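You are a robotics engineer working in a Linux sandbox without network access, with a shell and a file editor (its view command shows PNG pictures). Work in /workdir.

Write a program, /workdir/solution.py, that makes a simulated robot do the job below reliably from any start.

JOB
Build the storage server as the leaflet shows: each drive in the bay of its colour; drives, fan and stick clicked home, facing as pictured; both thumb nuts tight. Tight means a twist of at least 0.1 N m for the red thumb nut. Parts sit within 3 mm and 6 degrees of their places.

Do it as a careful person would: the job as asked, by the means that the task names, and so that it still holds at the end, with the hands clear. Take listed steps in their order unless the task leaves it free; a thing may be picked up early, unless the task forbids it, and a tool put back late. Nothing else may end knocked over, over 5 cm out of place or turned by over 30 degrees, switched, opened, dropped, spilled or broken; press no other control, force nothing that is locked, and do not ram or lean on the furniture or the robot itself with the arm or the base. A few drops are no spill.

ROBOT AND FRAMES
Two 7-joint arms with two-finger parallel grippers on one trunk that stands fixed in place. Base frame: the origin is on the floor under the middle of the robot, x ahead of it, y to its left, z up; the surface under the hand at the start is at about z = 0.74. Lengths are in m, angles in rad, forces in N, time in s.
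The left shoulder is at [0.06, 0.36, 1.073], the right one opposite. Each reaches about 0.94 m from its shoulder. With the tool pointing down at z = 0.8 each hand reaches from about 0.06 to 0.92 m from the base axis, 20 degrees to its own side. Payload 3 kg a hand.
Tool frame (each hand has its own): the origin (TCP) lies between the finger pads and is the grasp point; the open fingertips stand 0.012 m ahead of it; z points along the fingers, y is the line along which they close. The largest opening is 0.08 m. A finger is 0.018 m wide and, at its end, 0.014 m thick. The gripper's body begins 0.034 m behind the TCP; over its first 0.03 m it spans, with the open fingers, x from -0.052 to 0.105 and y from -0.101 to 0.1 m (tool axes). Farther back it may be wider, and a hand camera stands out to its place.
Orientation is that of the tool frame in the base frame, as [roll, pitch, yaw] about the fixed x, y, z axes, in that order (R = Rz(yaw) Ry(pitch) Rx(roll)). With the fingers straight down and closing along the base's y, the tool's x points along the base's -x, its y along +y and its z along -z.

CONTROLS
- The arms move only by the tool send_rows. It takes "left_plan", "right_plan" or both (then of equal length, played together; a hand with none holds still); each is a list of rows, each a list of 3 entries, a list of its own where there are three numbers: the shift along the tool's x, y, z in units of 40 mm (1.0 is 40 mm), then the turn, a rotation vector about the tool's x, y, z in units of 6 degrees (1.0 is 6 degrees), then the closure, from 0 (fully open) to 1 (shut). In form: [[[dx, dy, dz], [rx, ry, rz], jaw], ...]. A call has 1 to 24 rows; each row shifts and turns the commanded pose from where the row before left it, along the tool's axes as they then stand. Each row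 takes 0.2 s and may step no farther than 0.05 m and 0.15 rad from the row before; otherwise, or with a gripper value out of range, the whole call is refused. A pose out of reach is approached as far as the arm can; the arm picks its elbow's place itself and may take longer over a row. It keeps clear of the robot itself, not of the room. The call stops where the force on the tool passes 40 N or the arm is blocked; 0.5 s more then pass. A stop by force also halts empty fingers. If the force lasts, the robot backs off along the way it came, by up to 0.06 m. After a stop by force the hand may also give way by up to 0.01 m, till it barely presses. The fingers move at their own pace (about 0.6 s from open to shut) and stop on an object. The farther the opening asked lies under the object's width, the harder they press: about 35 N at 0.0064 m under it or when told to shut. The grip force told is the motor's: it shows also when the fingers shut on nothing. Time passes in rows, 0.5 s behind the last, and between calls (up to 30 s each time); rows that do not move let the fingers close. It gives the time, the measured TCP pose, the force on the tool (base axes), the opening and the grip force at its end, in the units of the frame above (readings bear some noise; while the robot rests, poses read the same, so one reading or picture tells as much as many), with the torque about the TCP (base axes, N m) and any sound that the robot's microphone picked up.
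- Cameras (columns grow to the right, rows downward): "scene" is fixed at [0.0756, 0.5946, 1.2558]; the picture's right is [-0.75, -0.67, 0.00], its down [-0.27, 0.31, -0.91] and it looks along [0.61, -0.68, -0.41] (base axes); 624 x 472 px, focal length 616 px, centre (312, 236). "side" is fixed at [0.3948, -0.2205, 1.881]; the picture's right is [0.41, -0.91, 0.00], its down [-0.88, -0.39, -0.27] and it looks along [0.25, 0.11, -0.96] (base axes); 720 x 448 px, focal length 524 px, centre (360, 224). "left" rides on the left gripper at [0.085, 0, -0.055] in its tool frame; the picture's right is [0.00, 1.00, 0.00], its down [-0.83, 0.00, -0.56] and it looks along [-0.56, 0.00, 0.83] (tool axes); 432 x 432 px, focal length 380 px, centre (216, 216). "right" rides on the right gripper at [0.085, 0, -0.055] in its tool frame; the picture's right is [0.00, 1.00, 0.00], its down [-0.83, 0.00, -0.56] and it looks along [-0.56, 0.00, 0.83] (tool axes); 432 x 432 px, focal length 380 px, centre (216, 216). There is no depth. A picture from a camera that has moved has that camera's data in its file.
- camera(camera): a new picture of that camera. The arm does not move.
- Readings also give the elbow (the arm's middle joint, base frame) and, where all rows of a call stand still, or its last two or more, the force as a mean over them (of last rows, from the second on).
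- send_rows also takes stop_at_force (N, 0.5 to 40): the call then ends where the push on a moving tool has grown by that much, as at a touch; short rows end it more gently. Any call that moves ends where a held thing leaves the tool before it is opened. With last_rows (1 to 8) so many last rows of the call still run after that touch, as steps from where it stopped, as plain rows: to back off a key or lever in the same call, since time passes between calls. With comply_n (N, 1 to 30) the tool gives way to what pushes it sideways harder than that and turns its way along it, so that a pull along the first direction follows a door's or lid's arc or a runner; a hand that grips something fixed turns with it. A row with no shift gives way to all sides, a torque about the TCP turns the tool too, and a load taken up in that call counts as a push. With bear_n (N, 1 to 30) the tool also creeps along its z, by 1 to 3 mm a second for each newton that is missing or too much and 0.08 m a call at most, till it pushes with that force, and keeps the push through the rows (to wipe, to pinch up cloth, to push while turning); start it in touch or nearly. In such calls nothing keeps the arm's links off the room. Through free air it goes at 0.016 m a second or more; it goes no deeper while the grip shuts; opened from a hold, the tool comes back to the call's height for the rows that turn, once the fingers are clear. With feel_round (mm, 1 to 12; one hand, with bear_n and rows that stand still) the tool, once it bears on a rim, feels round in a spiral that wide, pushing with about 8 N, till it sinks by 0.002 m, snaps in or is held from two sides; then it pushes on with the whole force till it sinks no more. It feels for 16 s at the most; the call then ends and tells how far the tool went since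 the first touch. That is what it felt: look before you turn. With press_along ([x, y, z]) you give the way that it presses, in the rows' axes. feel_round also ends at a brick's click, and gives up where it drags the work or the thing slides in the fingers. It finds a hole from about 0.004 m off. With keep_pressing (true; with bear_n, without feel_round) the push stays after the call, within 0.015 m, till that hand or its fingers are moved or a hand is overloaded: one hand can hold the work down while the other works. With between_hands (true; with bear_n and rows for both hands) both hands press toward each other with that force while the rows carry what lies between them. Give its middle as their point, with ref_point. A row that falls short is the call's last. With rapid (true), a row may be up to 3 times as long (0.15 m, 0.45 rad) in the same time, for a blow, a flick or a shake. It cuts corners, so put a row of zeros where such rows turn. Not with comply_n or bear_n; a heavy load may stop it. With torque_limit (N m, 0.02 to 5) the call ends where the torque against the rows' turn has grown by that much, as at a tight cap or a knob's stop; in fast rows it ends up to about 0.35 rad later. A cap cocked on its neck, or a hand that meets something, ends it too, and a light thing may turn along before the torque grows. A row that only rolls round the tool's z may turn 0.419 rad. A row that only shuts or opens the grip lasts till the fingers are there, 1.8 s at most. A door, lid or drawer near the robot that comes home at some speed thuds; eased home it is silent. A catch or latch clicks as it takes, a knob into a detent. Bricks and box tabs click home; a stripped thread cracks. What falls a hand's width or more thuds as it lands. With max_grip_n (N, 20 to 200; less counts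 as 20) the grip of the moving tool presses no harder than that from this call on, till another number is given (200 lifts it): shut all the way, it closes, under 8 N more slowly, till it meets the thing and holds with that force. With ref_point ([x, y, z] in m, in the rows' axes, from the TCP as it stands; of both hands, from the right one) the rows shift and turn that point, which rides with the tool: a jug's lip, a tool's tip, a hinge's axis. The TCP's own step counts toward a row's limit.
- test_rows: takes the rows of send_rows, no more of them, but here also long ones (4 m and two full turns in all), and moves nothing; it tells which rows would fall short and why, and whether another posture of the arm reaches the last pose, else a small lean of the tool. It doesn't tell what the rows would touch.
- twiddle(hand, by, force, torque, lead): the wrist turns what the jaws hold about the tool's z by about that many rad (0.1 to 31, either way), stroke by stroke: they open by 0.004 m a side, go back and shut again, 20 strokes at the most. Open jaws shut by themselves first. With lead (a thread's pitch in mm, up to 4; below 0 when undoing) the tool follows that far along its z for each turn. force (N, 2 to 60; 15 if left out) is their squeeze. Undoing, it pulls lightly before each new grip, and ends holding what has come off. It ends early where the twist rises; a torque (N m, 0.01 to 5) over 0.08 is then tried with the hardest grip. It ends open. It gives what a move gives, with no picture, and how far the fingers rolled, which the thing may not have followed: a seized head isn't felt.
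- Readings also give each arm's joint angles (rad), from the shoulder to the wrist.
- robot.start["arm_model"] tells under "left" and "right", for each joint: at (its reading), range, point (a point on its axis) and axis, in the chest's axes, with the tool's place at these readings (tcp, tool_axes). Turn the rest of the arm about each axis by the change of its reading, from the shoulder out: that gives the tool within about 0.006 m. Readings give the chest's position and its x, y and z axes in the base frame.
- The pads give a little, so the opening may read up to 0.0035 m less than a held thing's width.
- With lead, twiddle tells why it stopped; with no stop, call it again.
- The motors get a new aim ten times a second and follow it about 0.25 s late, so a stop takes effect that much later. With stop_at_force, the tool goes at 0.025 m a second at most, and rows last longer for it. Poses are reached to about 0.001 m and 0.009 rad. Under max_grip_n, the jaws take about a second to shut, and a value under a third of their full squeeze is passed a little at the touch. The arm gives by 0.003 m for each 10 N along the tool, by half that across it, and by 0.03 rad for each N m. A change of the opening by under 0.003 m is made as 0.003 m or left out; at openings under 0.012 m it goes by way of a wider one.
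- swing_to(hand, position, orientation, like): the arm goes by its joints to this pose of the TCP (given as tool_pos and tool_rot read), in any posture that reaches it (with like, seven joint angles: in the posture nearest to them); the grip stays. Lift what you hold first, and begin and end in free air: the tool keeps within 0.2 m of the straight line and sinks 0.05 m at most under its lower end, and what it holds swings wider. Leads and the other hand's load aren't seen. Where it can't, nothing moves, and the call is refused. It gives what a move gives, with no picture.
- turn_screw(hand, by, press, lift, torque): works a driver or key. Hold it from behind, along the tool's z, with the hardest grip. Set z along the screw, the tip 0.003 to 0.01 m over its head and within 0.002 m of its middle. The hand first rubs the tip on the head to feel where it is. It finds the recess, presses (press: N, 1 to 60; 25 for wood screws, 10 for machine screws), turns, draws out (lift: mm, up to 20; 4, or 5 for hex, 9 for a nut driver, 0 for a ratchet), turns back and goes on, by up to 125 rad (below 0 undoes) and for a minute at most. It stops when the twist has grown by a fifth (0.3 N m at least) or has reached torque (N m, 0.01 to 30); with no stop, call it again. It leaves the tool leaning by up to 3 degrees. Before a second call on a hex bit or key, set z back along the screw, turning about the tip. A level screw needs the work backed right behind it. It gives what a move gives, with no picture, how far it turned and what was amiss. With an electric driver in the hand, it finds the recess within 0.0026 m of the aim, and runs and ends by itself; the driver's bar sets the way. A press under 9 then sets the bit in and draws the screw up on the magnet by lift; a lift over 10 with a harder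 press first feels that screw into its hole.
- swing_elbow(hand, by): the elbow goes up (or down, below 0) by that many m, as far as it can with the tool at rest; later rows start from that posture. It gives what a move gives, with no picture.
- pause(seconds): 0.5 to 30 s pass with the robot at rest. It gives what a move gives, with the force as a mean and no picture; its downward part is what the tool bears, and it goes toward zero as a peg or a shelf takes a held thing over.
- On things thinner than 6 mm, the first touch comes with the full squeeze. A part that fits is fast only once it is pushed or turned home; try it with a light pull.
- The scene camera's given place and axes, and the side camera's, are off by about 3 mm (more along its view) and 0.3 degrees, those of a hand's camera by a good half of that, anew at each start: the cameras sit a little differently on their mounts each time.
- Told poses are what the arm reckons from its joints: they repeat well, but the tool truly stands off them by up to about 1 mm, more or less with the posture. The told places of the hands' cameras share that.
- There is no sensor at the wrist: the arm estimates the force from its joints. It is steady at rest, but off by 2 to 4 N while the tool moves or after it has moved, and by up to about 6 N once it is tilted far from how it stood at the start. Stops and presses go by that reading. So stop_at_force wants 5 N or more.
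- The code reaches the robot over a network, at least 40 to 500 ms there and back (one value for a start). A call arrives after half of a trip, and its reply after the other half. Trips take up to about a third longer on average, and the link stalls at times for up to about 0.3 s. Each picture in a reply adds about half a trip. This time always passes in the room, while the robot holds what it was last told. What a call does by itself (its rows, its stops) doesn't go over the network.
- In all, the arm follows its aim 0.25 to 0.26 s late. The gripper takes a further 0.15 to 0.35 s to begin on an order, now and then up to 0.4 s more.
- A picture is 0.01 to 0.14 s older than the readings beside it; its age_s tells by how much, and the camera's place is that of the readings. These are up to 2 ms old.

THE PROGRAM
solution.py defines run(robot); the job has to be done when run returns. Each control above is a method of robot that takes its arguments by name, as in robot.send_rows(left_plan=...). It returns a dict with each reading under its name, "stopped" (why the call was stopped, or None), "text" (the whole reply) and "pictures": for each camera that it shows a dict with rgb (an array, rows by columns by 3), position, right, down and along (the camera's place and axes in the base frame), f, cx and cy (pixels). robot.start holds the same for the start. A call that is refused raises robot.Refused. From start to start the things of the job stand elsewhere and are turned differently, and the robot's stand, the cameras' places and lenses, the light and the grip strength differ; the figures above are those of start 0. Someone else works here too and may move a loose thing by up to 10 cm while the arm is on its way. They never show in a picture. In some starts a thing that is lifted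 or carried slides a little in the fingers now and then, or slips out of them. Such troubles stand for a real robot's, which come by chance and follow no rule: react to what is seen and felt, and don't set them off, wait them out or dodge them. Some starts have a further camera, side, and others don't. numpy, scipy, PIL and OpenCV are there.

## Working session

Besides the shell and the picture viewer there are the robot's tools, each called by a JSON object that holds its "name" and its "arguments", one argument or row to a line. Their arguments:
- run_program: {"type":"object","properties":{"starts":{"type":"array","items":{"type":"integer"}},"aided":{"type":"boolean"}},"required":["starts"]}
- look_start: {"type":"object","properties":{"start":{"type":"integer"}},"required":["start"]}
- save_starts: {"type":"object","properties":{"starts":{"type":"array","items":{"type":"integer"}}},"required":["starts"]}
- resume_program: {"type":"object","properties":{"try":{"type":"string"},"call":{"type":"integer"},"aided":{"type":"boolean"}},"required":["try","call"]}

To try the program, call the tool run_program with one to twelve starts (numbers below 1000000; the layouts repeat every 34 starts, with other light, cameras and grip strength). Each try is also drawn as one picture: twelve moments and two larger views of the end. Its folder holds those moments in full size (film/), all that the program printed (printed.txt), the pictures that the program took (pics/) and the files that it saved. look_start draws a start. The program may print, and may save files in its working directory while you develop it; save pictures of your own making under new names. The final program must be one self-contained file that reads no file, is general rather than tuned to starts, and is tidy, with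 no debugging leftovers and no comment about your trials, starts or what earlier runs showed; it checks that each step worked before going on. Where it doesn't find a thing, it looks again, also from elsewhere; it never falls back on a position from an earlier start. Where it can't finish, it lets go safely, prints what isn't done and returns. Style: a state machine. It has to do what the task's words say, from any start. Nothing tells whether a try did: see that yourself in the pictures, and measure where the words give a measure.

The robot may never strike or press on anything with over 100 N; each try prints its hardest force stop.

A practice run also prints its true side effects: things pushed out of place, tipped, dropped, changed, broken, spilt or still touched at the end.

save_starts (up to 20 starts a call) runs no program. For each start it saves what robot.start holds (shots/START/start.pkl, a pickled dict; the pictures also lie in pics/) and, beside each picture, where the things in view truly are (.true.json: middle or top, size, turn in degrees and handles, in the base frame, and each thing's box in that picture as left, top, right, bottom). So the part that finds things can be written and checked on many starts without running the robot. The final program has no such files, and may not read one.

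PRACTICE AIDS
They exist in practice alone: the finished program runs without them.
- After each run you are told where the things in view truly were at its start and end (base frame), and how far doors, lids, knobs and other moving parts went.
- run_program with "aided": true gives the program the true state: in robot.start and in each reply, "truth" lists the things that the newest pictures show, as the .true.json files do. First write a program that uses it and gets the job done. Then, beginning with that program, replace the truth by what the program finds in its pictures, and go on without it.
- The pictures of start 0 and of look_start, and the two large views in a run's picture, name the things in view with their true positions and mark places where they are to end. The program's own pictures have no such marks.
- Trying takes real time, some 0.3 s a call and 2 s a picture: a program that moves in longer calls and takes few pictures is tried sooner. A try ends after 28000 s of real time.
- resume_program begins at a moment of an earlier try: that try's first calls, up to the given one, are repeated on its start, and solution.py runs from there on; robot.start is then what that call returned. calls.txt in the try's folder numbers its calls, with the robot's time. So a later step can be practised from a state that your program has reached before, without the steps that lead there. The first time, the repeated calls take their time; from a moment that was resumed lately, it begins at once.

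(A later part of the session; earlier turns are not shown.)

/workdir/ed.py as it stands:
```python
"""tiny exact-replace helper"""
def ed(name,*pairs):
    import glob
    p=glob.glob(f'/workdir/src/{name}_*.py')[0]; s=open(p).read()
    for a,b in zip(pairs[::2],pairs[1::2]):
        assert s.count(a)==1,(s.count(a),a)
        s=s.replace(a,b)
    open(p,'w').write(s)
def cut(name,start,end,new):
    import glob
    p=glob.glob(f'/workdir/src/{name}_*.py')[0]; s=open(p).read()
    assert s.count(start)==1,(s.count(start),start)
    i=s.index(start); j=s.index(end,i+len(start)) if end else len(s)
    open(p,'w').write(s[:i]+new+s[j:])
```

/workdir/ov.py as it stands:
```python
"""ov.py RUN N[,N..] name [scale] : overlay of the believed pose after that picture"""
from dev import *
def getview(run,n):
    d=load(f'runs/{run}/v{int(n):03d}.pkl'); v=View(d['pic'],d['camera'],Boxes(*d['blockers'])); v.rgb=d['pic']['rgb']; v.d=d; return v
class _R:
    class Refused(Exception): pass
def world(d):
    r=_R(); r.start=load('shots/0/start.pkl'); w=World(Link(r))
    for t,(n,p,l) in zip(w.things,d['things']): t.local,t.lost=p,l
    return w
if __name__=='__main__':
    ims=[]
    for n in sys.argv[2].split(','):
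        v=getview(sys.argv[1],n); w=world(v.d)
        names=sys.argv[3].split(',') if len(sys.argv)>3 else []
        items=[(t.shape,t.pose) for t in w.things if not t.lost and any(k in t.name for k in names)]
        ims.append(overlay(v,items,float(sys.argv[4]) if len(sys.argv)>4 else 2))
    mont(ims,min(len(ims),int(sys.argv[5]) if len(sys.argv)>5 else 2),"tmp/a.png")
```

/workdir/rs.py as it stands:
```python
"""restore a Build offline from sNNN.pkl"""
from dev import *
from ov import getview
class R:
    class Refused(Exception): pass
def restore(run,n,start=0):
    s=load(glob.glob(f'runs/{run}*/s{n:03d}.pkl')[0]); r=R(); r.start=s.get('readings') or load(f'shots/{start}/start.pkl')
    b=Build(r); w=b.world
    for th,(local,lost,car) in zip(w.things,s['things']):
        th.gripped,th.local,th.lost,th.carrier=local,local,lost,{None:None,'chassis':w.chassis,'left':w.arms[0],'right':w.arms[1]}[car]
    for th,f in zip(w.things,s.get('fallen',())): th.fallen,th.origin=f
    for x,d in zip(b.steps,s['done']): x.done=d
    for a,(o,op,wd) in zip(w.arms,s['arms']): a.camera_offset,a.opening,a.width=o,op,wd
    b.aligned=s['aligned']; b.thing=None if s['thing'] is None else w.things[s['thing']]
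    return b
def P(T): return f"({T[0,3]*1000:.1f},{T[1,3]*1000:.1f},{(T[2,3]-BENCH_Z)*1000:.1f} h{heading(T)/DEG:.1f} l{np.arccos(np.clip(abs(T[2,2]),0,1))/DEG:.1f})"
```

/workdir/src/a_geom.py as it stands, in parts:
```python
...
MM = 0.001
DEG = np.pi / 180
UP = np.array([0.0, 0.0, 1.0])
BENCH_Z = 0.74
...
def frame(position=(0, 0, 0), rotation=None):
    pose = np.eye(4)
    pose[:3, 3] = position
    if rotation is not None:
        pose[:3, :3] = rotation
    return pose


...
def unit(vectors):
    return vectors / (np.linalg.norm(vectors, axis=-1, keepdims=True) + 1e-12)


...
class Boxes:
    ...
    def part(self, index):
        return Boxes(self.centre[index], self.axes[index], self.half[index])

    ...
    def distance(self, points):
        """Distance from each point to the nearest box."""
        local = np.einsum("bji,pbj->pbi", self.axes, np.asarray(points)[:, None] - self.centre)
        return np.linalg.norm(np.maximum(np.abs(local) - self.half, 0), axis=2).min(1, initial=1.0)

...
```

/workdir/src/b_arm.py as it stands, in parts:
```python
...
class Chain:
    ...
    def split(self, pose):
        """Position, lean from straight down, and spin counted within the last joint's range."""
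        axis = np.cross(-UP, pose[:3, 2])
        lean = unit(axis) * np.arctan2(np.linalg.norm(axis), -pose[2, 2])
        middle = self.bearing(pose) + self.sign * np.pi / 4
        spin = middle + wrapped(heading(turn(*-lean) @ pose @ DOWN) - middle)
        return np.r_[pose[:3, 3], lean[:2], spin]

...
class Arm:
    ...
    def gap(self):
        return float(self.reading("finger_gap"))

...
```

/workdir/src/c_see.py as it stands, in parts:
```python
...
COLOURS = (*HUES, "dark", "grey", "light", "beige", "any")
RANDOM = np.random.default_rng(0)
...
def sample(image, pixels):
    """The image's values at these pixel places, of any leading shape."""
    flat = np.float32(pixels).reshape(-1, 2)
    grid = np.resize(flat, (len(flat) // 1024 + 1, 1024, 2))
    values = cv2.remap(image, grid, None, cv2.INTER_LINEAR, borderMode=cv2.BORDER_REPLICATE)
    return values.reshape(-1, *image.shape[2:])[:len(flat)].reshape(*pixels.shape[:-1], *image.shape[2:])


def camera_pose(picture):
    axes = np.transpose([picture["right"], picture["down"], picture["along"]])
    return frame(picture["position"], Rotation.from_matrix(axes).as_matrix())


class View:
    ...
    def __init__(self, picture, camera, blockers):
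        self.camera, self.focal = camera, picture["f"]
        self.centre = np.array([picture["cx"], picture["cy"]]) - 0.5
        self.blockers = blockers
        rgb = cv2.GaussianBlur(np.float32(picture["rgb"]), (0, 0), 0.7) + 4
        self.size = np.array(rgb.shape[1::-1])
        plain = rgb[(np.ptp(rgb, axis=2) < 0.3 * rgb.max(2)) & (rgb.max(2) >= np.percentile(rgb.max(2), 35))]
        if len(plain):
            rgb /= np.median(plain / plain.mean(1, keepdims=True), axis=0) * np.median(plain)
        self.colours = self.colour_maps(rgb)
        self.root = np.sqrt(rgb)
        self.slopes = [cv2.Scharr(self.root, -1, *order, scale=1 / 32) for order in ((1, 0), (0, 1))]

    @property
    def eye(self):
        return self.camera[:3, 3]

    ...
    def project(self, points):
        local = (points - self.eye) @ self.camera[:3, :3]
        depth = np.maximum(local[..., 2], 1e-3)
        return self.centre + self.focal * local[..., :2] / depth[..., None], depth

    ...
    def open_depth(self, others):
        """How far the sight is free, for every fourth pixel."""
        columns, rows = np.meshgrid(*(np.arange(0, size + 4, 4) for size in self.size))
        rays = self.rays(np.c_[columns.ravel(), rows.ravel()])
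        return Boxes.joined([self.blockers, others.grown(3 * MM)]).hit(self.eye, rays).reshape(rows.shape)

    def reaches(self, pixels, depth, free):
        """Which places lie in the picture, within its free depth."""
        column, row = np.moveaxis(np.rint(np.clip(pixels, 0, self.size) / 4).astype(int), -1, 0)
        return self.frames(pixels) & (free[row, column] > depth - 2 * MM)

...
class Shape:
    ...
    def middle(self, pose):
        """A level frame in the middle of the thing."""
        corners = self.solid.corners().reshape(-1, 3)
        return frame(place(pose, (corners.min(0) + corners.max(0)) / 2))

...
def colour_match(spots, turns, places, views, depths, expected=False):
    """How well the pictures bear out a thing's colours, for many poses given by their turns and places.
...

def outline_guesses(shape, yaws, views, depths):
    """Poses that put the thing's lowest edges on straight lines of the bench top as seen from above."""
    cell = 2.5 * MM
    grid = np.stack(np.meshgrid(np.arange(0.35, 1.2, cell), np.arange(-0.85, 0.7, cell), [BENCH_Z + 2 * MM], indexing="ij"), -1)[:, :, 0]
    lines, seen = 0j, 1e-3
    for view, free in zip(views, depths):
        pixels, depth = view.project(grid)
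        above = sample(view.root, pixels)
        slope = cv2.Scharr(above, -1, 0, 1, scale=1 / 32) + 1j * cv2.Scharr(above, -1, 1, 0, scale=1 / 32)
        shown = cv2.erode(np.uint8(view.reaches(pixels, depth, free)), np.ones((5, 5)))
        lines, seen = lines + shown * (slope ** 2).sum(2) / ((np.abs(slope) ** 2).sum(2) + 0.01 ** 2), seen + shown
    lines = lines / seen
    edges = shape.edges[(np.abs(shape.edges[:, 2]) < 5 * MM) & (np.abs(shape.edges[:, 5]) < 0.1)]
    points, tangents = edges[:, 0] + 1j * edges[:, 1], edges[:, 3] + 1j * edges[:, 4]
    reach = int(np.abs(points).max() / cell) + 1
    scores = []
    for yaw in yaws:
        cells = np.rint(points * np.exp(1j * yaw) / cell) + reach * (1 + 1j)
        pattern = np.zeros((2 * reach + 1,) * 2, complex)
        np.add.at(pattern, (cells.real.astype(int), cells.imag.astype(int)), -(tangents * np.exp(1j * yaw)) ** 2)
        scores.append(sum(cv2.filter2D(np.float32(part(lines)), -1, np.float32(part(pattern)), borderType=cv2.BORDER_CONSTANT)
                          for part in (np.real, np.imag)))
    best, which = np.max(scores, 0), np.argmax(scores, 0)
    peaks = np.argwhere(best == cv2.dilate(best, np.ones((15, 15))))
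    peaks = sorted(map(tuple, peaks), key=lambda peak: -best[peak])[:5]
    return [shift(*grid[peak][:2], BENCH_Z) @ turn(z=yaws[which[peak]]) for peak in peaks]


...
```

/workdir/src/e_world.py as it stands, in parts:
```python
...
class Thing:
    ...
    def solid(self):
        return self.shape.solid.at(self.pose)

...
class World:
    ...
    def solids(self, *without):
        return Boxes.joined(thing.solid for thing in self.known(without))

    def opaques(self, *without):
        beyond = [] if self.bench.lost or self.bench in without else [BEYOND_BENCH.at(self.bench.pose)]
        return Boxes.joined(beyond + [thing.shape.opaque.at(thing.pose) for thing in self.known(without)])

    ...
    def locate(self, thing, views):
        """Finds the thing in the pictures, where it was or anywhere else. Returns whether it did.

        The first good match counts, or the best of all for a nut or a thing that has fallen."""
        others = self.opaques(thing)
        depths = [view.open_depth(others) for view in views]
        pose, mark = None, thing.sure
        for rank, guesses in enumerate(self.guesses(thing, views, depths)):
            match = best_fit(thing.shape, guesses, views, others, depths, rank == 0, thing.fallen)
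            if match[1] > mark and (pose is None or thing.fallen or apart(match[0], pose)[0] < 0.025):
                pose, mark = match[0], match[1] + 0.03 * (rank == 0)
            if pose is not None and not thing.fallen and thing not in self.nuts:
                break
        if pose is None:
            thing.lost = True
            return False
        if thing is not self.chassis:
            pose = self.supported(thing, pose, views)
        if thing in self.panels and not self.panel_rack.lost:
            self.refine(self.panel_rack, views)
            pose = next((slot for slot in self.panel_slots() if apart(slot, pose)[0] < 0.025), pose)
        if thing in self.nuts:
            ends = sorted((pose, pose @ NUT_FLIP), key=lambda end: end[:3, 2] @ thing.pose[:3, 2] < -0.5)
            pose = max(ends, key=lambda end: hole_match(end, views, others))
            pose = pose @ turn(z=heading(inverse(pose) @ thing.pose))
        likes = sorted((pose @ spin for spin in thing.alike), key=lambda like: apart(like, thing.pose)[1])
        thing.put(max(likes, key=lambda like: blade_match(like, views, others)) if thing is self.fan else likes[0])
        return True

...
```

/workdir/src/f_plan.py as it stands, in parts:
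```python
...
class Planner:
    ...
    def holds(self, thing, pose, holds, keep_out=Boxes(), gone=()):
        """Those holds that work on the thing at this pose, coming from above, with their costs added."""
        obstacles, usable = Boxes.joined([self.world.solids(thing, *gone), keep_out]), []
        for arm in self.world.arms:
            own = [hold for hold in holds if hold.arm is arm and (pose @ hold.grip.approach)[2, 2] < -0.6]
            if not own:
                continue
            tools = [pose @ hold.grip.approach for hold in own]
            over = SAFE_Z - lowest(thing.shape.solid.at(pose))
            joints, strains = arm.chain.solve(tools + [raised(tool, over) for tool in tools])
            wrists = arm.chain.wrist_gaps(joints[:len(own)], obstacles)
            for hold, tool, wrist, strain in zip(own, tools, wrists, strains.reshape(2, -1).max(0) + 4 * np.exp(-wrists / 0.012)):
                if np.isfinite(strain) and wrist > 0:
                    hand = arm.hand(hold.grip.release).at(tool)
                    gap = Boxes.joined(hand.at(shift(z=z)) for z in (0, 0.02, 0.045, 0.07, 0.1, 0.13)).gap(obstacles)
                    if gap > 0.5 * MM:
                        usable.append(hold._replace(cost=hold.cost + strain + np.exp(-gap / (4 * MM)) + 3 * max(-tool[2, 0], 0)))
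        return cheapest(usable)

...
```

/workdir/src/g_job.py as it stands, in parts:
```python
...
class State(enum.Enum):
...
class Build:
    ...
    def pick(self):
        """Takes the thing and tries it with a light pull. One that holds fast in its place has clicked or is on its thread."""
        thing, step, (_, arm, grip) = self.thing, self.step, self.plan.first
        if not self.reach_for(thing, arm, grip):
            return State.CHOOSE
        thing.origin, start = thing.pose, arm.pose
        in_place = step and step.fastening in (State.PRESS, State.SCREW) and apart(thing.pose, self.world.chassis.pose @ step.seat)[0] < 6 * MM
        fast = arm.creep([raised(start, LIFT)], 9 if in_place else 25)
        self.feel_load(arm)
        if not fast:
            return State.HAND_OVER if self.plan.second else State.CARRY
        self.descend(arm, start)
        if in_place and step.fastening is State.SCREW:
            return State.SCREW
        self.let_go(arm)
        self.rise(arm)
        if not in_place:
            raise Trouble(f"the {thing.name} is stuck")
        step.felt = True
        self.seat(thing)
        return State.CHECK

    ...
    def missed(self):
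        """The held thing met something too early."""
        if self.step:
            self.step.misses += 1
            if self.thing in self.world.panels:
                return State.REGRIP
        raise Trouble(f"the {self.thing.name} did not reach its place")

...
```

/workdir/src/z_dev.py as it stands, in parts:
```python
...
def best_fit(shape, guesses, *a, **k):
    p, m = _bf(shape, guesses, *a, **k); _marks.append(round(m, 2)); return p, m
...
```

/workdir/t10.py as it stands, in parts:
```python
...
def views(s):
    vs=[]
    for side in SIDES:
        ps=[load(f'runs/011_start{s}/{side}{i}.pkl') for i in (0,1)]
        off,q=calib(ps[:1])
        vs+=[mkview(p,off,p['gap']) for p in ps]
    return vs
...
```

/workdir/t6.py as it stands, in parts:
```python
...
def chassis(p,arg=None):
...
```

```bash
cd /workdir && python - <<'E'
from ed import *
ed('e','''        The first good match counts, or the best of all for a nut or a thing that has fallen."""
''','''        The first good match counts, or the best of all for a nut or a thing that has fallen."""
        if thing in self.panels and not thing.lost and self.chassis.solid.gap(thing.solid) < 0:
            return True
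''')
ed('g','''        if not fast:
            return State.HAND_OVER''','''        if thing.fallen and thing in self.world.panels:
            return self.missed()
        if not fast:
            return State.HAND_OVER''')
ed('f','if gap > 0.5 * MM:','if gap > (-1.5 if thing.fallen else 0.5) * MM:')
ed('c','''        self.slopes = [cv2.Scharr(self.root, -1, *order, scale=1 / 32) for order in ((1, 0), (0, 1))]
''','''        self.slopes = [cv2.Scharr(self.root, -1, *order, scale=1 / 32) for order in ((1, 0), (0, 1))]
        lines = line_field(self.root, 0.015)
        self.lines = cv2.GaussianBlur(np.dstack([lines.real, lines.imag]), (0, 0), 1.2)
''','''def camera_pose(picture):''','''def line_field(image, floor):
    """For each pixel a complex number that grows with an edge's contrast, up to 1, and turns twice as fast as the edge."""
    slope = cv2.Scharr(image, -1, 1, 0, scale=1 / 32) + 1j * cv2.Scharr(image, -1, 0, 1, scale=1 / 32)
    return -(slope ** 2).sum(2) / ((np.abs(slope) ** 2).sum(2) + floor ** 2)


def camera_pose(picture):''','''        above = sample(view.root, pixels)
        slope = cv2.Scharr(above, -1, 0, 1, scale=1 / 32) + 1j * cv2.Scharr(above, -1, 1, 0, scale=1 / 32)
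''','','''        lines, seen = lines + shown * (slope ** 2).sum(2) / ((np.abs(slope) ** 2).sum(2) + 0.01 ** 2), seen + shown
''','''        lines, seen = lines - shown * line_field(sample(view.root, pixels), 0.01).conj(), seen + shown
''','''-(tangents * np.exp(1j * yaw)) ** 2)''','''(tangents * np.exp(1j * yaw)) ** 2)''','''def outline_guesses(''','''def edge_match(edges, turns, places, views, depths):
    """How well the pictures' edges run along a thing's, for many poses given by their turns and places."""
    points, tangents, normals = (edges[:, first:first + 3] @ turns.transpose(0, 2, 1) for first in (0, 3, 6))
    points += places[:, None]
    agree, seen = 0.0, 0.1 * len(edges)
    for view, free in zip(views, depths):
        pixels, depth = view.project(points)
        u, v = np.moveaxis(unit(view.project(points + MM * tangents)[0] - pixels), -1, 0)
        weight = (((view.eye - points) * normals).sum(2) > 0.1 * depth) * view.reaches(pixels, depth, free)
        lines = sample(view.lines, pixels)
        agree += (weight * np.maximum(lines[..., 0] * (u * u - v * v) + lines[..., 1] * 2 * u * v, 0) ** 2).sum(1)
        seen += weight.sum(1)
    return agree / seen


def tumbled_guesses(shape, views, depths, obstacles):
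    """Poses of any lean at which the thing, held up by what is round it, matches the pictures' colours and edges."""
    colour, corners = COLOURS.index(shape.colour), shape.solid.part(0).corners()[0]
    spots = shape.spots[(shape.opaque.distance(shape.spots[:, :3]) > 0) & (shape.spots[:, 6] == colour)]
    spots, edges = (RANDOM.permutation(part)[:count] for part, count in ((spots, 50), (shape.edges[shape.opaque.distance(shape.edges[:, :3]) > 0], 140)))
    hub, points = spots[:, :3].mean(0), [np.array([[0.7, 0, BENCH_Z]])]
    for view in views:
        rays = view.rays(RANDOM.permutation(np.argwhere(view.colours[..., colour] > 0.7)[:, ::-1])[:1500].repeat(10, 0))
        points.append(view.eye + rays * (BENCH_Z + RANDOM.uniform(0, 0.17, (len(rays), 1)) - view.eye[2]) / rays[:, 2:])
    points = np.concatenate(points)
    borne = colour_match(np.array([[0, 0, 0, *UP, colour]]), np.eye(3)[None], points, views, depths) * (obstacles.distance(points) > MM)
    points = points[RANDOM.choice(len(points), 8000, p=(borne + 0.01) ** 8 / ((borne + 0.01) ** 8).sum())]
    turns = Rotation.random(len(points), RANDOM)
    places = points - turns.apply(spots[RANDOM.integers(len(spots), size=len(points)), :3] - hub)
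    size = np.linalg.norm(corners - hub, axis=1).max()
    for width in 0.8 ** np.arange(14):
        matrices, origins = turns.as_matrix(), places - turns.apply(hub)
        marks = colour_match(spots, matrices, origins, views, depths) * (0.01 + edge_match(edges, matrices, origins, views, depths))
        marks *= (corners @ matrices[:, 2].T + origins[:, 2]).min(0) > BENCH_Z - 4 * MM - 0.2 * width * size
        order, leaders = np.argsort(-marks), []
        while len(order) and len(leaders) < 10 + 300 * width ** 2:
            leaders.append(order[0])
            near = ((turns[order] * turns[order[0]].inv()).magnitude() < 0.3) & (np.linalg.norm(places[order] - places[order[0]], axis=1) < 0.02)
            order = order[~near]
        guesses = [frame(origins[leader], matrices[leader]) for leader in leaders]
        parents = np.resize(leaders, 3000)
        noise = width * RANDOM.normal(size=(len(parents), 6)) * (np.arange(len(parents)) >= len(leaders))[:, None]
        turns, places = Rotation.from_rotvec(0.25 * noise[:, :3]) * turns[parents], places[parents] + 0.06 * size * noise[:, 3:]
    return guesses[:5]


def outline_guesses(''')
E
cat > tg.py <<'E'
"""tg.py RUN name N,N,.. : tumbled search"""
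from rs import *
from ov import world
def truth_of(views,name):
    key=name.split()
    for v in views:
        for t in v.d['truth']:
            if key[-1] in t['name'] and (key[-1]!='drive' or key[0] in t['name']): return t
if __name__=='__main__':
    run,name=sys.argv[1:3]; views=[getview(run,n) for n in sys.argv[3].split(',')]; w=world(views[0].d); th=next(t for t in w.things if t.name==name)
    others=w.opaques(th); depths=[v.open_depth(others) for v in views]; tr=truth_of(views,name); print(tr['centre'],tr['tilt'])
    for rep in range(int(sys.argv[4]) if len(sys.argv)>4 else 2):
        t=time.time(); G=tumbled_guesses(th.shape,views,depths,w.solids(th)); out=[]
        for g in G:
            p,m=best_fit(th.shape,[g],views,others,depths,False,True); out.append(f"{np.linalg.norm(th.shape.middle(p)[:3,3]-tr['centre'])*1000:.0f}mm t{np.arccos(p[2,2])/DEG:.0f} {m:.2f}")
        print(out,f"{time.time()-t:.0f}s")
E
ls runs/037_start1025/v0[7-9]* runs/037_start1023/v09[7-9]* runs/037_start1023/v1[01]* | sed 's/.*start//' | tr '\n' ' '
```

```text
1023/v099.pkl 1023/v101.pkl 1023/v106.pkl 1023/v108.pkl 1023/v110.pkl 1023/v116.pkl 1025/v076.pkl 1025/v078.pkl 1025/v083.pkl 1025/v085.pkl 1025/v087.pkl 1025/v089.pkl 1025/v095.pkl 1025/v097.pkl 1025/v099.pkl 
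```

```bash
cd /workdir && ls && wc -l src/*.py && cat tg.py
```

```text
L.sh
base.py
crp.py
dev.py
dev_shape.py
ed.py
ex1.py
ex2.py
ex3.py
ex4.py
ex5.py
ex6.py
ex7.py
h1.py
h2.py
h3.py
h4.py
held.py
hv.py
lay.py
lg.sh
meas.py
mk.py
mont.py
nutv.py
ov.py
pics
pk.py
rs.py
runs
shots
slides.py
slips.py
solution.py
src
src_v33
start0
sv.py
t1.py
t10.py
t11.py
t12.py
t13.py
t14.py
t15.py
t16.py
t17.py
t18.py
t19.py
t2.py
t20.py
t21.py
t22.py
t23.py
t24.py
t25.py
t26.py
t27.py
t28.py
t29.py
t3.py
t30.py
t31.py
t32.py
t33.py
t34.py
t35.py
t36.py
t37.py
t38.py
t39.py
t4.py
t40.py
t41.py
t42.py
t43.py
t44.py
t45.py
t46.py
t47.py
t5.py
t50.py
t51.py
t52.py
t53.py
t54.py
t55.py
t56.py
t57.py
t58.py
t59.py
t6.py
t7.py
t8.py
t9.py
tg.py
tmp
tp.sh
tplan.py
tr.py
   141 src/a_geom.py
   207 src/b_arm.py
   411 src/c_see.py
   179 src/d_shapes.py
   292 src/e_world.py
   341 src/f_plan.py
   524 src/g_job.py
    91 src/z_dev.py
  2186 total
"""tg.py RUN name N,N,.. : tumbled search"""
from rs import *
from ov import world
def truth_of(views,name):
    key=name.split()
    for v in views:
        for t in v.d['truth']:
            if key[-1] in t['name'] and (key[-1]!='drive' or key[0] in t['name']): return t
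if __name__=='__main__':
    run,name=sys.argv[1:3]; views=[getview(run,n) for n in sys.argv[3].split(',')]; w=world(views[0].d); th=next(t for t in w.things if t.name==name)
    others=w.opaques(th); depths=[v.open_depth(others) for v in views]; tr=truth_of(views,name); print(tr['centre'],tr['tilt'])
    for rep in range(int(sys.argv[4]) if len(sys.argv)>4 else 2):
        t=time.time(); G=tumbled_guesses(th.shape,views,depths,w.solids(th)); out=[]
        for g in G:
            p,m=best_fit(th.shape,[g],views,others,depths,False,True); out.append(f"{np.linalg.norm(th.shape.middle(p)[:3,3]-tr['centre'])*1000:.0f}mm t{np.arccos(p[2,2])/DEG:.0f} {m:.2f}")
        print(out,f"{time.time()-t:.0f}s")
```

```bash
cd /workdir && cat src/c_see.py
```

```text
# ---------------------------------------------------------------- seeing

HUES = {"red": (0, 11), "orange": (24, 11), "yellow": (48, 13), "green": (138, 35), "blue": (214, 22), "purple": (264, 22)}
COLOURS = (*HUES, "dark", "grey", "light", "beige", "any")
RANDOM = np.random.default_rng(0)


def soft(value):
    return 0.5 + 0.5 * np.tanh(value)


def sample(image, pixels):
    """The image's values at these pixel places, of any leading shape."""
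    flat = np.float32(pixels).reshape(-1, 2)
    grid = np.resize(flat, (len(flat) // 1024 + 1, 1024, 2))
    values = cv2.remap(image, grid, None, cv2.INTER_LINEAR, borderMode=cv2.BORDER_REPLICATE)
    return values.reshape(-1, *image.shape[2:])[:len(flat)].reshape(*pixels.shape[:-1], *image.shape[2:])


def line_field(image, floor):
    """For each pixel a complex number that grows with an edge's contrast, up to 1, and turns twice as fast as the edge."""
    slope = cv2.Scharr(image, -1, 1, 0, scale=1 / 32) + 1j * cv2.Scharr(image, -1, 0, 1, scale=1 / 32)
    return -(slope ** 2).sum(2) / ((np.abs(slope) ** 2).sum(2) + floor ** 2)


def camera_pose(picture):
    axes = np.transpose([picture["right"], picture["down"], picture["along"]])
    return frame(picture["position"], Rotation.from_matrix(axes).as_matrix())


class View:
    """A picture with its camera, its colour maps, its gradients and what blocks its sight."""

    def __init__(self, picture, camera, blockers):
        self.camera, self.focal = camera, picture["f"]
        self.centre = np.array([picture["cx"], picture["cy"]]) - 0.5
        self.blockers = blockers
        rgb = cv2.GaussianBlur(np.float32(picture["rgb"]), (0, 0), 0.7) + 4
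        self.size = np.array(rgb.shape[1::-1])
        plain = rgb[(np.ptp(rgb, axis=2) < 0.3 * rgb.max(2)) & (rgb.max(2) >= np.percentile(rgb.max(2), 35))]
        if len(plain):
            rgb /= np.median(plain / plain.mean(1, keepdims=True), axis=0) * np.median(plain)
        self.colours = self.colour_maps(rgb)
        self.root = np.sqrt(rgb)
        self.slopes = [cv2.Scharr(self.root, -1, *order, scale=1 / 32) for order in ((1, 0), (0, 1))]
        lines = line_field(self.root, 0.015)
        self.lines = cv2.GaussianBlur(np.dstack([lines.real, lines.imag]), (0, 0), 1.2)

    @property
    def eye(self):
        return self.camera[:3, 3]

    @staticmethod
    def colour_maps(rgb):
        hue, saturation, value = cv2.split(cv2.cvtColor(rgb, cv2.COLOR_RGB2HSV))
        vivid = soft((saturation - 0.33) / 0.07) * soft((value - 0.22) / 0.06)
        maps = [vivid * soft((width - np.abs((hue - middle + 180) % 360 - 180)) / 4) for middle, width in HUES.values()]
        dark, grey = soft((0.6 - value) / 0.12), soft((0.76 - value) / 0.06)
        red, green, blue = cv2.split(cv2.GaussianBlur(rgb, (0, 0), 1.0))
        warm, light = soft(((red + green) / (2 * blue) - 1.045) / 0.035), (1 - vivid) * (1 - dark)
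        return np.dstack([*maps, (1 - vivid) * dark, (1 - vivid) * grey, light, light * warm, np.ones_like(dark)])

    def project(self, points):
        local = (points - self.eye) @ self.camera[:3, :3]
        depth = np.maximum(local[..., 2], 1e-3)
        return self.centre + self.focal * local[..., :2] / depth[..., None], depth

    def rays(self, pixels):
        return np.c_[(pixels - self.centre) / self.focal, np.ones(len(pixels))] @ self.camera[:3, :3].T

    def frames(self, pixels, margin=3):
        return ((pixels > margin) & (pixels < self.size - 1 - margin)).all(-1)

    def colour_at(self, pixels, colours):
        column, row = np.moveaxis(np.clip(np.rint(pixels), 0, self.size - 1).astype(int), -1, 0)
        return self.colours[row, column, colours]

    def open_depth(self, others):
        """How far the sight is free, for every fourth pixel."""
        columns, rows = np.meshgrid(*(np.arange(0, size + 4, 4) for size in self.size))
        rays = self.rays(np.c_[columns.ravel(), rows.ravel()])
        return Boxes.joined([self.blockers, others.grown(3 * MM)]).hit(self.eye, rays).reshape(rows.shape)

    def reaches(self, pixels, depth, free):
        """Which places lie in the picture, within its free depth."""
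        column, row = np.moveaxis(np.rint(np.clip(pixels, 0, self.size) / 4).astype(int), -1, 0)
        return self.frames(pixels) & (free[row, column] > depth - 2 * MM)

    def shows(self, points, normals, blockers):
        """Which surface points lie in the picture, face the camera and are not hidden."""
        shown = self.frames(self.project(points)[0]) & ((unit(self.eye - points) * normals).sum(1) > 0.06)
        shown[shown] = Boxes.joined([self.blockers, blockers]).hit(self.eye, points[shown] - self.eye) > 1
        return shown


class Shape:
    """A thing's model in its own frame, built from parts given in mm."""

    def __init__(self, colour="any", lean=0.15 * DEG):
        self.colour, self.lean = colour, lean
        self.solid, self.opaque = Boxes(), Boxes()
        self.edges, self.spots = np.zeros((0, 11)), np.zeros((0, 7))

    def middle(self, pose):
        """A level frame in the middle of the thing."""
        corners = self.solid.corners().reshape(-1, 3)
        return frame(place(pose, (corners.min(0) + corners.max(0)) / 2))

    def doubt(self, distance, askew=False):
        """The spread for a thing at rest whose place is known to about this distance."""
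        size, lean = np.linalg.norm(self.solid.corners()[..., :2], axis=2).max(), 7 * DEG if askew else self.lean
        return [distance, distance, min(0.02 * size, 1.2 * MM) + lean * size, lean, lean, min(distance / size, 0.2)]

    def upper_spots(self, pose):
        """A choice of the coloured spots that do not face down in this pose, in the base frame."""
        spots = np.c_[place(pose, self.spots[:, :3]), self.spots[:, 3:6] @ pose[:3, :3].T, self.spots[:, 6]]
        spots = spots[(spots[:, 5] > -0.1) & (self.opaque.distance(self.spots[:, :3]) > 0)]
        kinds = [spots[spots[:, 6] == kind] for kind in np.unique(spots[:, 6])]
        return np.concatenate([kind[np.argsort(np.arange(len(kind)) * 0.618 % 1 - 0.6 * kind[:, 5])[:30]]
                               for kind in kinds if len(kinds) == 1 or COLOURS[int(kind[0, 6])] != "any"])

    def add_edges(self, points, tangents, normal, colour, girth=0.0):
        """Edge points whose colour lies to the left of the tangent, seen from outside."""
        ways = [np.broadcast_to(way, points.shape) for way in (tangents, normal)]
        rest = np.tile([COLOURS.index(colour), girth * MM], (len(points), 1))
        self.edges = np.r_[self.edges, np.hstack([points * MM, *ways, rest])]

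    def add_spots(self, points, normal, colour):
        self.spots = np.r_[self.spots, np.c_[points * MM, np.tile([*normal, COLOURS.index(colour)], (len(points), 1))]]

    def line(self, start, end, normal, colour, girth=0.0, trim=0.5):
        way = np.subtract(end, start, dtype=float)
        length = np.linalg.norm(way)
        if length > 2 * trim + 2:
            count = int(1.3 * np.sqrt(length)) + 1
            along = trim + (np.arange(count) + 0.5) / count * (length - 2 * trim)
            self.add_edges(start + along[:, None] * way / length, way / length, normal, colour, girth)

    def quad(self, corners, normal, colour, trim=0.5):
        corners = np.array(corners, float)
        if np.cross(corners[1] - corners[0], corners[3] - corners[0]) @ normal < 0:
            corners = corners[::-1]
        for start, end in zip(corners, np.roll(corners, -1, 0)):
            self.line(start, end, normal, colour, trim=trim)
        a, b = corners[1] - corners[0], corners[3] - corners[0]
        counts = [int(np.sqrt(np.linalg.norm(side)) / 1.8) + 1 for side in (a, b)]
        self.add_spots(np.array([corners[0] + (i + 0.5) / counts[0] * a + (j + 0.5) / counts[1] * b
                                 for i, j in np.ndindex(*counts)]), normal, colour)

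    def face(self, spans, axis, sign, colour, trim=0.5):
        """The face of the box with these spans that looks along an axis."""
        u, v = (axis + 1) % 3, (axis + 2) % 3
        corners = np.full((4, 3), float(spans[axis][int(sign > 0)]))
        corners[:, u], corners[:, v] = np.take(spans[u], [0, 1, 1, 0]), np.take(spans[v], [0, 0, 1, 1])
        self.quad(corners, sign * np.eye(3)[axis], colour, trim)

    def block(self, spans, inset=0.0):
        """Room that the thing takes; less the inset, it also hides what lies behind."""
        self.solid = Boxes.joined([self.solid, Boxes.spanning(spans)])
        if inset is not None:
            self.opaque = Boxes.joined([self.opaque, Boxes.spanning(spans).grown(-(0.1 + np.array(inset)) * MM)])

    def box(self, x, y, z, colour, trim=0.5, bevel=0.0, clear=False):
        self.block((x, y, z), None if clear else bevel * 0.7)
        outer = np.array([x, y, z], float)
        inner = outer + [bevel, -bevel]
        for axis, sign in itertools.product(range(3), (-1, 1)):
            self.face(np.where(np.arange(3)[:, None] == axis, outer, inner), axis, sign, colour, trim)
        for axis, signs in itertools.product(range(3) if bevel else (), itertools.product((-1, 1), repeat=2)):
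            a, b = (sign * np.eye(3)[(axis + k) % 3] for k, sign in zip((1, 2), signs))
            middle, half = inner.mean(1), np.ptp(inner, axis=1) / 2
            ends = [middle + (a + b + sign * np.eye(3)[axis]) * half for sign in (-1, 1)]
            self.quad([ends[0] + bevel * a, ends[1] + bevel * a, ends[1] + bevel * b, ends[0] + bevel * b], unit(a + b), colour)

    def pocket(self, x, y, half, z, wall, colour, mouth):
        """A walled slot round the place x, y."""
        self.box((x - half[0], x + half[0]), (y - half[1], y + half[1]), z, colour)
        self.face([(x - half[0] + wall, x + half[0] - wall), (y - half[1] + wall, y + half[1] - wall), z], 2, 1, mouth)

    def disc(self, centre, radius, colour, axis=2, sign=1, rim=False):
        normal, u = sign * np.eye(3)[axis], np.eye(3)[(axis + 1) % 3]
        angles = np.linspace(0, 2 * np.pi, 4 * int(1.6 * np.sqrt(radius)) + 4, endpoint=False)[:, None]
        outward = np.cos(angles) * u + np.sin(angles) * np.cross(normal, u)
        self.add_edges(centre + radius * outward, np.cross(normal, outward), normal, colour)
        self.add_spots(centre + 0.55 * radius * outward[::2], normal, colour)
        if rim:
            self.add_edges(centre + radius * outward, np.cross(outward, normal), outward, colour)

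    def cylinder(self, x, y, z, radius, colour):
        self.block(((x - radius, x + radius), (y - radius, y + radius), z), (0.32 * radius, 0.32 * radius, 0))
        for sign in (-1, 1):
            self.disc((x, y, z[sign > 0]), radius, colour, sign=sign, rim=sign < 0)
            self.line((x, y, z[sign > 0]), (x, y, z[sign < 0]), (0, 0, 0), colour, girth=radius)


def edge_evidence(shape, pose, view, others, about, spread):
    """For each edge point in sight: how it moves across itself with the pose, and the picture's edges near it."""
    edges = shape.edges
    points, tangents, normals = place(pose, edges[:, :3]), edges[:, 3:6] @ pose[:3, :3].T, edges[:, 6:9] @ pose[:3, :3].T
    to_eye = unit(view.eye - points)
    normals = np.where(edges[:, 10:] > 0, to_eye, normals)
    points = points + edges[:, 10:] * unit(np.cross(tangents, to_eye))
    shown = view.shows(points, normals, Boxes.joined([others, shape.opaque.at(pose)]))
    shown &= np.linalg.norm(np.cross(tangents, to_eye), axis=1) > 0.15
    points, tangents, colours = points[shown], tangents[shown], edges[shown, 9].astype(int)
    pixels, depth = view.project(points)
    along = unit(view.project(points + MM * tangents)[0] - pixels)
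    outward = np.c_[-along[:, 1], along[:, 0]]
    gradient = np.c_[view.focal * outward, -(outward * (pixels - view.centre)).sum(1)] / depth[:, None]
    gradient = gradient @ view.camera[:3, :3].T @ about[:3, :3]
    moves = np.c_[gradient, np.cross(place(inverse(about), points), gradient)] * spread
    reach = int(np.clip(2.5 * np.linalg.norm(moves, axis=1).max(initial=0), 5, 60))
    offsets = np.arange(-reach, reach + 0.1, 0.5)
    line = pixels[:, None] + offsets[:, None] * outward[:, None]
    du, dv = (sum(sample(slope, line + side * along[:, None]) for side in (-1.5, 0, 1.5)) / 3 for slope in view.slopes)
    across = np.linalg.norm(du * outward[:, None, :1] + dv * outward[:, None, 1:], axis=2)
    aslant = np.linalg.norm(du * along[:, None, :1] + dv * along[:, None, 1:], axis=2)
    before, here, after = across[:, :-2], across[:, 1:-1], across[:, 2:]
    clear = np.maximum(here - 1.5 * aslant[:, 1:-1], 0) ** 2
    inside = view.colour_at(line[:, 1:-1] - 1.8 * outward[:, None], colours[:, None])
    weights = clear / (clear + 0.02 ** 2) * (0.2 + 0.8 * inside) * (here > before) * (here >= after) * view.frames(line[:, 1:-1], 1)
    places = offsets[1:-1] + 0.25 * np.clip((after - before) / (2 * here - before - after + 1e-9), -1, 1)
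    best = np.argsort(-weights * np.exp(-(offsets[1:-1] / reach) ** 2), axis=1)[:, :6]
    return moves, np.take_along_axis(places, best, 1), np.take_along_axis(weights, best, 1)


def anneal(score, width, rounds, count):
    """The best of ever narrower random trials of six unit-spread numbers."""
    elite = np.zeros((1, 6))
    for _ in range(rounds):
        trials = np.r_[elite, elite[RANDOM.integers(len(elite), size=count)] + width * RANDOM.normal(size=(count, 6))]
        elite = trials[np.argsort(-score(trials, width))[:count // 16]]
        width *= 0.62
    return elite[0]


def fit(shape, pose, views, others, about, spread):
    """Lays the model's edges on those in the pictures. The pose may err by spread in the frame about.

    Returns the pose and the share of the edges that were found."""
    spread, total = np.array(spread), np.zeros(6)
    result, share = pose, 0.0
    for width, rounds in ((1.0, 7), (0.25, 4), (0.05, 0)):
        evidence = [edge_evidence(shape, result, view, others, about, spread) for view in views]
        moves, places, weights = (np.float32(np.concatenate(part)) for part in zip(*evidence))
        if len(moves) < 8:
            return pose, 0.0
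        lever = np.linalg.norm(moves, axis=1)
        firmness = 0.004 * len(moves)

        def score(trials, width):
            misses = (np.float32(trials) @ moves.T)[:, None] - places.T
            blur = np.maximum(0.4 * width * lever, 0.9)
            return (weights.T / (1 + (misses / blur) ** 2)).max(1).sum(1) - firmness * ((total + trials) ** 2).sum(1)

        step = anneal(score, width, rounds, 400)
        for _ in range(8):
            misses = places - (moves @ step)[:, None]
            pull = weights * np.exp(-misses ** 2 / 1.6)
            pull *= pull / (pull.sum(1, keepdims=True) + 1e-9)
            step += np.linalg.solve((moves.T * pull.sum(1)) @ moves + firmness * np.eye(6),
                                    moves.T @ (pull * misses).sum(1) - firmness * (total + step))
        share = float((weights * np.exp(-misses ** 2 / 3)).max(1).mean())
        total += step
        result = about @ twist(total * spread) @ inverse(about) @ pose
    return result, share


def colour_match(spots, turns, places, views, depths, expected=False):
    """How well the pictures bear out a thing's colours, for many poses given by their turns and places.

    Unless the thing is expected there, a colour that is out of sight counts against it."""
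    points = spots[:, :3] @ turns.transpose(0, 2, 1) + places[:, None]
    normals = spots[:, 3:6] @ turns.transpose(0, 2, 1)
    colours = spots[:, 6].astype(int)
    agree, seen = np.zeros((2, *points.shape[:2]))
    for view, free in zip(views, depths):
        pixels, depth = view.project(points)
        weight = np.clip(3 * (unit(view.eye - points) * normals).sum(2), 0, 1) * view.reaches(pixels, depth, free)
        agree += weight * view.colour_at(pixels, colours)
        seen += weight
    kinds = colours[:, None] == np.unique(colours)
    in_sight = np.minimum(seen, 1) @ kinds / kinds.sum(0)
    borne, trust = (agree @ kinds) / (seen @ kinds + 1e-6), in_sight / (in_sight + 0.15) + 1e-6
    if expected:
        return np.exp(np.average(np.log(0.05 + borne), 1, trust)) * trust.max(1)
    return np.exp(np.log(0.05 + borne * trust).mean(1))


def colour_guesses(shape, rest, views, taken, depths):
    """Poses, lying in the way rest, that put the thing's colours where the pictures show them."""
    spots, level = shape.upper_spots(rest), lowest(shape.solid.at(rest)) + 5 * MM
    colour = COLOURS.index(shape.colour)
    anchors = spots[spots[:, 6] == colour]
    anchors = anchors[anchors[:, 5] >= anchors[:, 5].max() - 0.5]

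    def match(trials):
        turns = Rotation.from_rotvec(trials[:, 2:] * UP).as_matrix()
        free = taken.distance(np.c_[trials[:, :2], np.full(len(trials), level)]) > 0
        return colour_match(spots, turns, np.c_[trials[:, :2], np.zeros(len(trials))], views, depths) * (1 + free)

    seeds = [np.array([[0.7, 0, 0]])]
    for view, free in zip(views, depths):
        pixels = np.argwhere(view.colours[..., colour] > 0.7)[:, ::-1]
        if len(pixels):
            pixels = pixels[RANDOM.integers(len(pixels), size=4000)]
            rays, anchor = view.rays(pixels), anchors[RANDOM.integers(len(anchors), size=len(pixels))]
            depth = (anchor[:, 2] - view.eye[2]) / rays[:, 2]
            yaw = RANDOM.uniform(-np.pi, np.pi, len(pixels))
            offset = (anchor[:, 0] + 1j * anchor[:, 1]) * np.exp(1j * yaw)
            trials = np.c_[view.eye[:2] + depth[:, None] * rays[:, :2] - np.c_[offset.real, offset.imag], yaw]
            seeds.append(trials[(depth > 0) & view.reaches(pixels, depth, free)][:1200])
    seeds = np.concatenate(seeds)
    seeds = seeds[np.argsort(-match(seeds))]
    size = np.linalg.norm(spots[:, :2], axis=1).max()
    scale = np.array([0.12 * size + 2 * MM] * 2 + [0.5])
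    guesses = []
    while len(seeds) and len(guesses) < 4:
        seed = seeds[0]
        best = seed + scale * anneal(lambda trials, _: match(seed + scale * trials[:, :3]), 1.0, 7, 200)[:3]
        guesses.append(shift(*best[:2]) @ turn(z=best[2]) @ rest)
        seeds = seeds[np.linalg.norm(seeds[:, :2] - seed[:2], axis=1) > 0.6 * size + 5 * MM]
    return guesses


def edge_match(edges, turns, places, views, depths):
    """How well the pictures' edges run along a thing's, for many poses given by their turns and places."""
    points, tangents, normals = (edges[:, first:first + 3] @ turns.transpose(0, 2, 1) for first in (0, 3, 6))
    points += places[:, None]
    agree, seen = 0.0, 0.1 * len(edges)
    for view, free in zip(views, depths):
        pixels, depth = view.project(points)
        u, v = np.moveaxis(unit(view.project(points + MM * tangents)[0] - pixels), -1, 0)
        weight = (((view.eye - points) * normals).sum(2) > 0.1 * depth) * view.reaches(pixels, depth, free)
        lines = sample(view.lines, pixels)
        agree += (weight * np.maximum(lines[..., 0] * (u * u - v * v) + lines[..., 1] * 2 * u * v, 0) ** 2).sum(1)
        seen += weight.sum(1)
    return agree / seen


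def tumbled_guesses(shape, views, depths, obstacles):
    """Poses of any lean at which the thing, held up by what is round it, matches the pictures' colours and edges."""
    colour, corners = COLOURS.index(shape.colour), shape.solid.part(0).corners()[0]
    spots = shape.spots[(shape.opaque.distance(shape.spots[:, :3]) > 0) & (shape.spots[:, 6] == colour)]
    spots, edges = (RANDOM.permutation(part)[:count] for part, count in ((spots, 50), (shape.edges[shape.opaque.distance(shape.edges[:, :3]) > 0], 140)))
    hub, points = spots[:, :3].mean(0), [np.array([[0.7, 0, BENCH_Z]])]
    for view in views:
        rays = view.rays(RANDOM.permutation(np.argwhere(view.colours[..., colour] > 0.7)[:, ::-1])[:1500].repeat(10, 0))
        points.append(view.eye + rays * (BENCH_Z + RANDOM.uniform(0, 0.17, (len(rays), 1)) - view.eye[2]) / rays[:, 2:])
    points = np.concatenate(points)
    borne = colour_match(np.array([[0, 0, 0, *UP, colour]]), np.eye(3)[None], points, views, depths) * (obstacles.distance(points) > MM)
    points = points[RANDOM.choice(len(points), 8000, p=(borne + 0.01) ** 8 / ((borne + 0.01) ** 8).sum())]
    turns = Rotation.random(len(points), RANDOM)
    places = points - turns.apply(spots[RANDOM.integers(len(spots), size=len(points)), :3] - hub)
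    size = np.linalg.norm(corners - hub, axis=1).max()
    for width in 0.8 ** np.arange(14):
        matrices, origins = turns.as_matrix(), places - turns.apply(hub)
        marks = colour_match(spots, matrices, origins, views, depths) * (0.01 + edge_match(edges, matrices, origins, views, depths))
        marks *= (corners @ matrices[:, 2].T + origins[:, 2]).min(0) > BENCH_Z - 4 * MM - 0.2 * width * size
        order, leaders = np.argsort(-marks), []
        while len(order) and len(leaders) < 10 + 300 * width ** 2:
            leaders.append(order[0])
            near = ((turns[order] * turns[order[0]].inv()).magnitude() < 0.3) & (np.linalg.norm(places[order] - places[order[0]], axis=1) < 0.02)
            order = order[~near]
        guesses = [frame(origins[leader], matrices[leader]) for leader in leaders]
        parents = np.resize(leaders, 3000)
        noise = width * RANDOM.normal(size=(len(parents), 6)) * (np.arange(len(parents)) >= len(leaders))[:, None]
        turns, places = Rotation.from_rotvec(0.25 * noise[:, :3]) * turns[parents], places[parents] + 0.06 * size * noise[:, 3:]
    return guesses[:5]


def outline_guesses(shape, yaws, views, depths):
    """Poses that put the thing's lowest edges on straight lines of the bench top as seen from above."""
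    cell = 2.5 * MM
    grid = np.stack(np.meshgrid(np.arange(0.35, 1.2, cell), np.arange(-0.85, 0.7, cell), [BENCH_Z + 2 * MM], indexing="ij"), -1)[:, :, 0]
    lines, seen = 0j, 1e-3
    for view, free in zip(views, depths):
        pixels, depth = view.project(grid)
        shown = cv2.erode(np.uint8(view.reaches(pixels, depth, free)), np.ones((5, 5)))
        lines, seen = lines - shown * line_field(sample(view.root, pixels), 0.01).conj(), seen + shown
    lines = lines / seen
    edges = shape.edges[(np.abs(shape.edges[:, 2]) < 5 * MM) & (np.abs(shape.edges[:, 5]) < 0.1)]
    points, tangents = edges[:, 0] + 1j * edges[:, 1], edges[:, 3] + 1j * edges[:, 4]
    reach = int(np.abs(points).max() / cell) + 1
    scores = []
    for yaw in yaws:
        cells = np.rint(points * np.exp(1j * yaw) / cell) + reach * (1 + 1j)
        pattern = np.zeros((2 * reach + 1,) * 2, complex)
        np.add.at(pattern, (cells.real.astype(int), cells.imag.astype(int)), (tangents * np.exp(1j * yaw)) ** 2)
        scores.append(sum(cv2.filter2D(np.float32(part(lines)), -1, np.float32(part(pattern)), borderType=cv2.BORDER_CONSTANT)
                          for part in (np.real, np.imag)))
    best, which = np.max(scores, 0), np.argmax(scores, 0)
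    peaks = np.argwhere(best == cv2.dilate(best, np.ones((15, 15))))
    peaks = sorted(map(tuple, peaks), key=lambda peak: -best[peak])[:5]
    return [shift(*grid[peak][:2], BENCH_Z) @ turn(z=yaws[which[peak]]) for peak in peaks]


def best_fit(shape, guesses, views, others, depths, expected, fallen):
    """Fits the likeliest guesses. Returns the best pose and its mark from 0 to 1."""
    def likeness(pose):
        return colour_match(shape.upper_spots(pose), np.eye(3)[None], np.zeros((1, 3)), views, depths, expected)[0]

    ranked = sorted(((likeness(pose), pose) for pose in guesses), key=lambda guess: -guess[0])
    results = [(None, 0.0)]
    for (value, guess), askew in itertools.product(ranked[:5], {False, fallen}):
        if value > 0.8 * ranked[0][0]:
            pose, share = fit(shape, guess, views, others, shape.middle(guess), shape.doubt(5 * MM, askew))
            results.append((pose, float(np.sqrt(likeness(pose) * share)) - 0.05 * askew))
    return max(results, key=lambda result: result[1])
```

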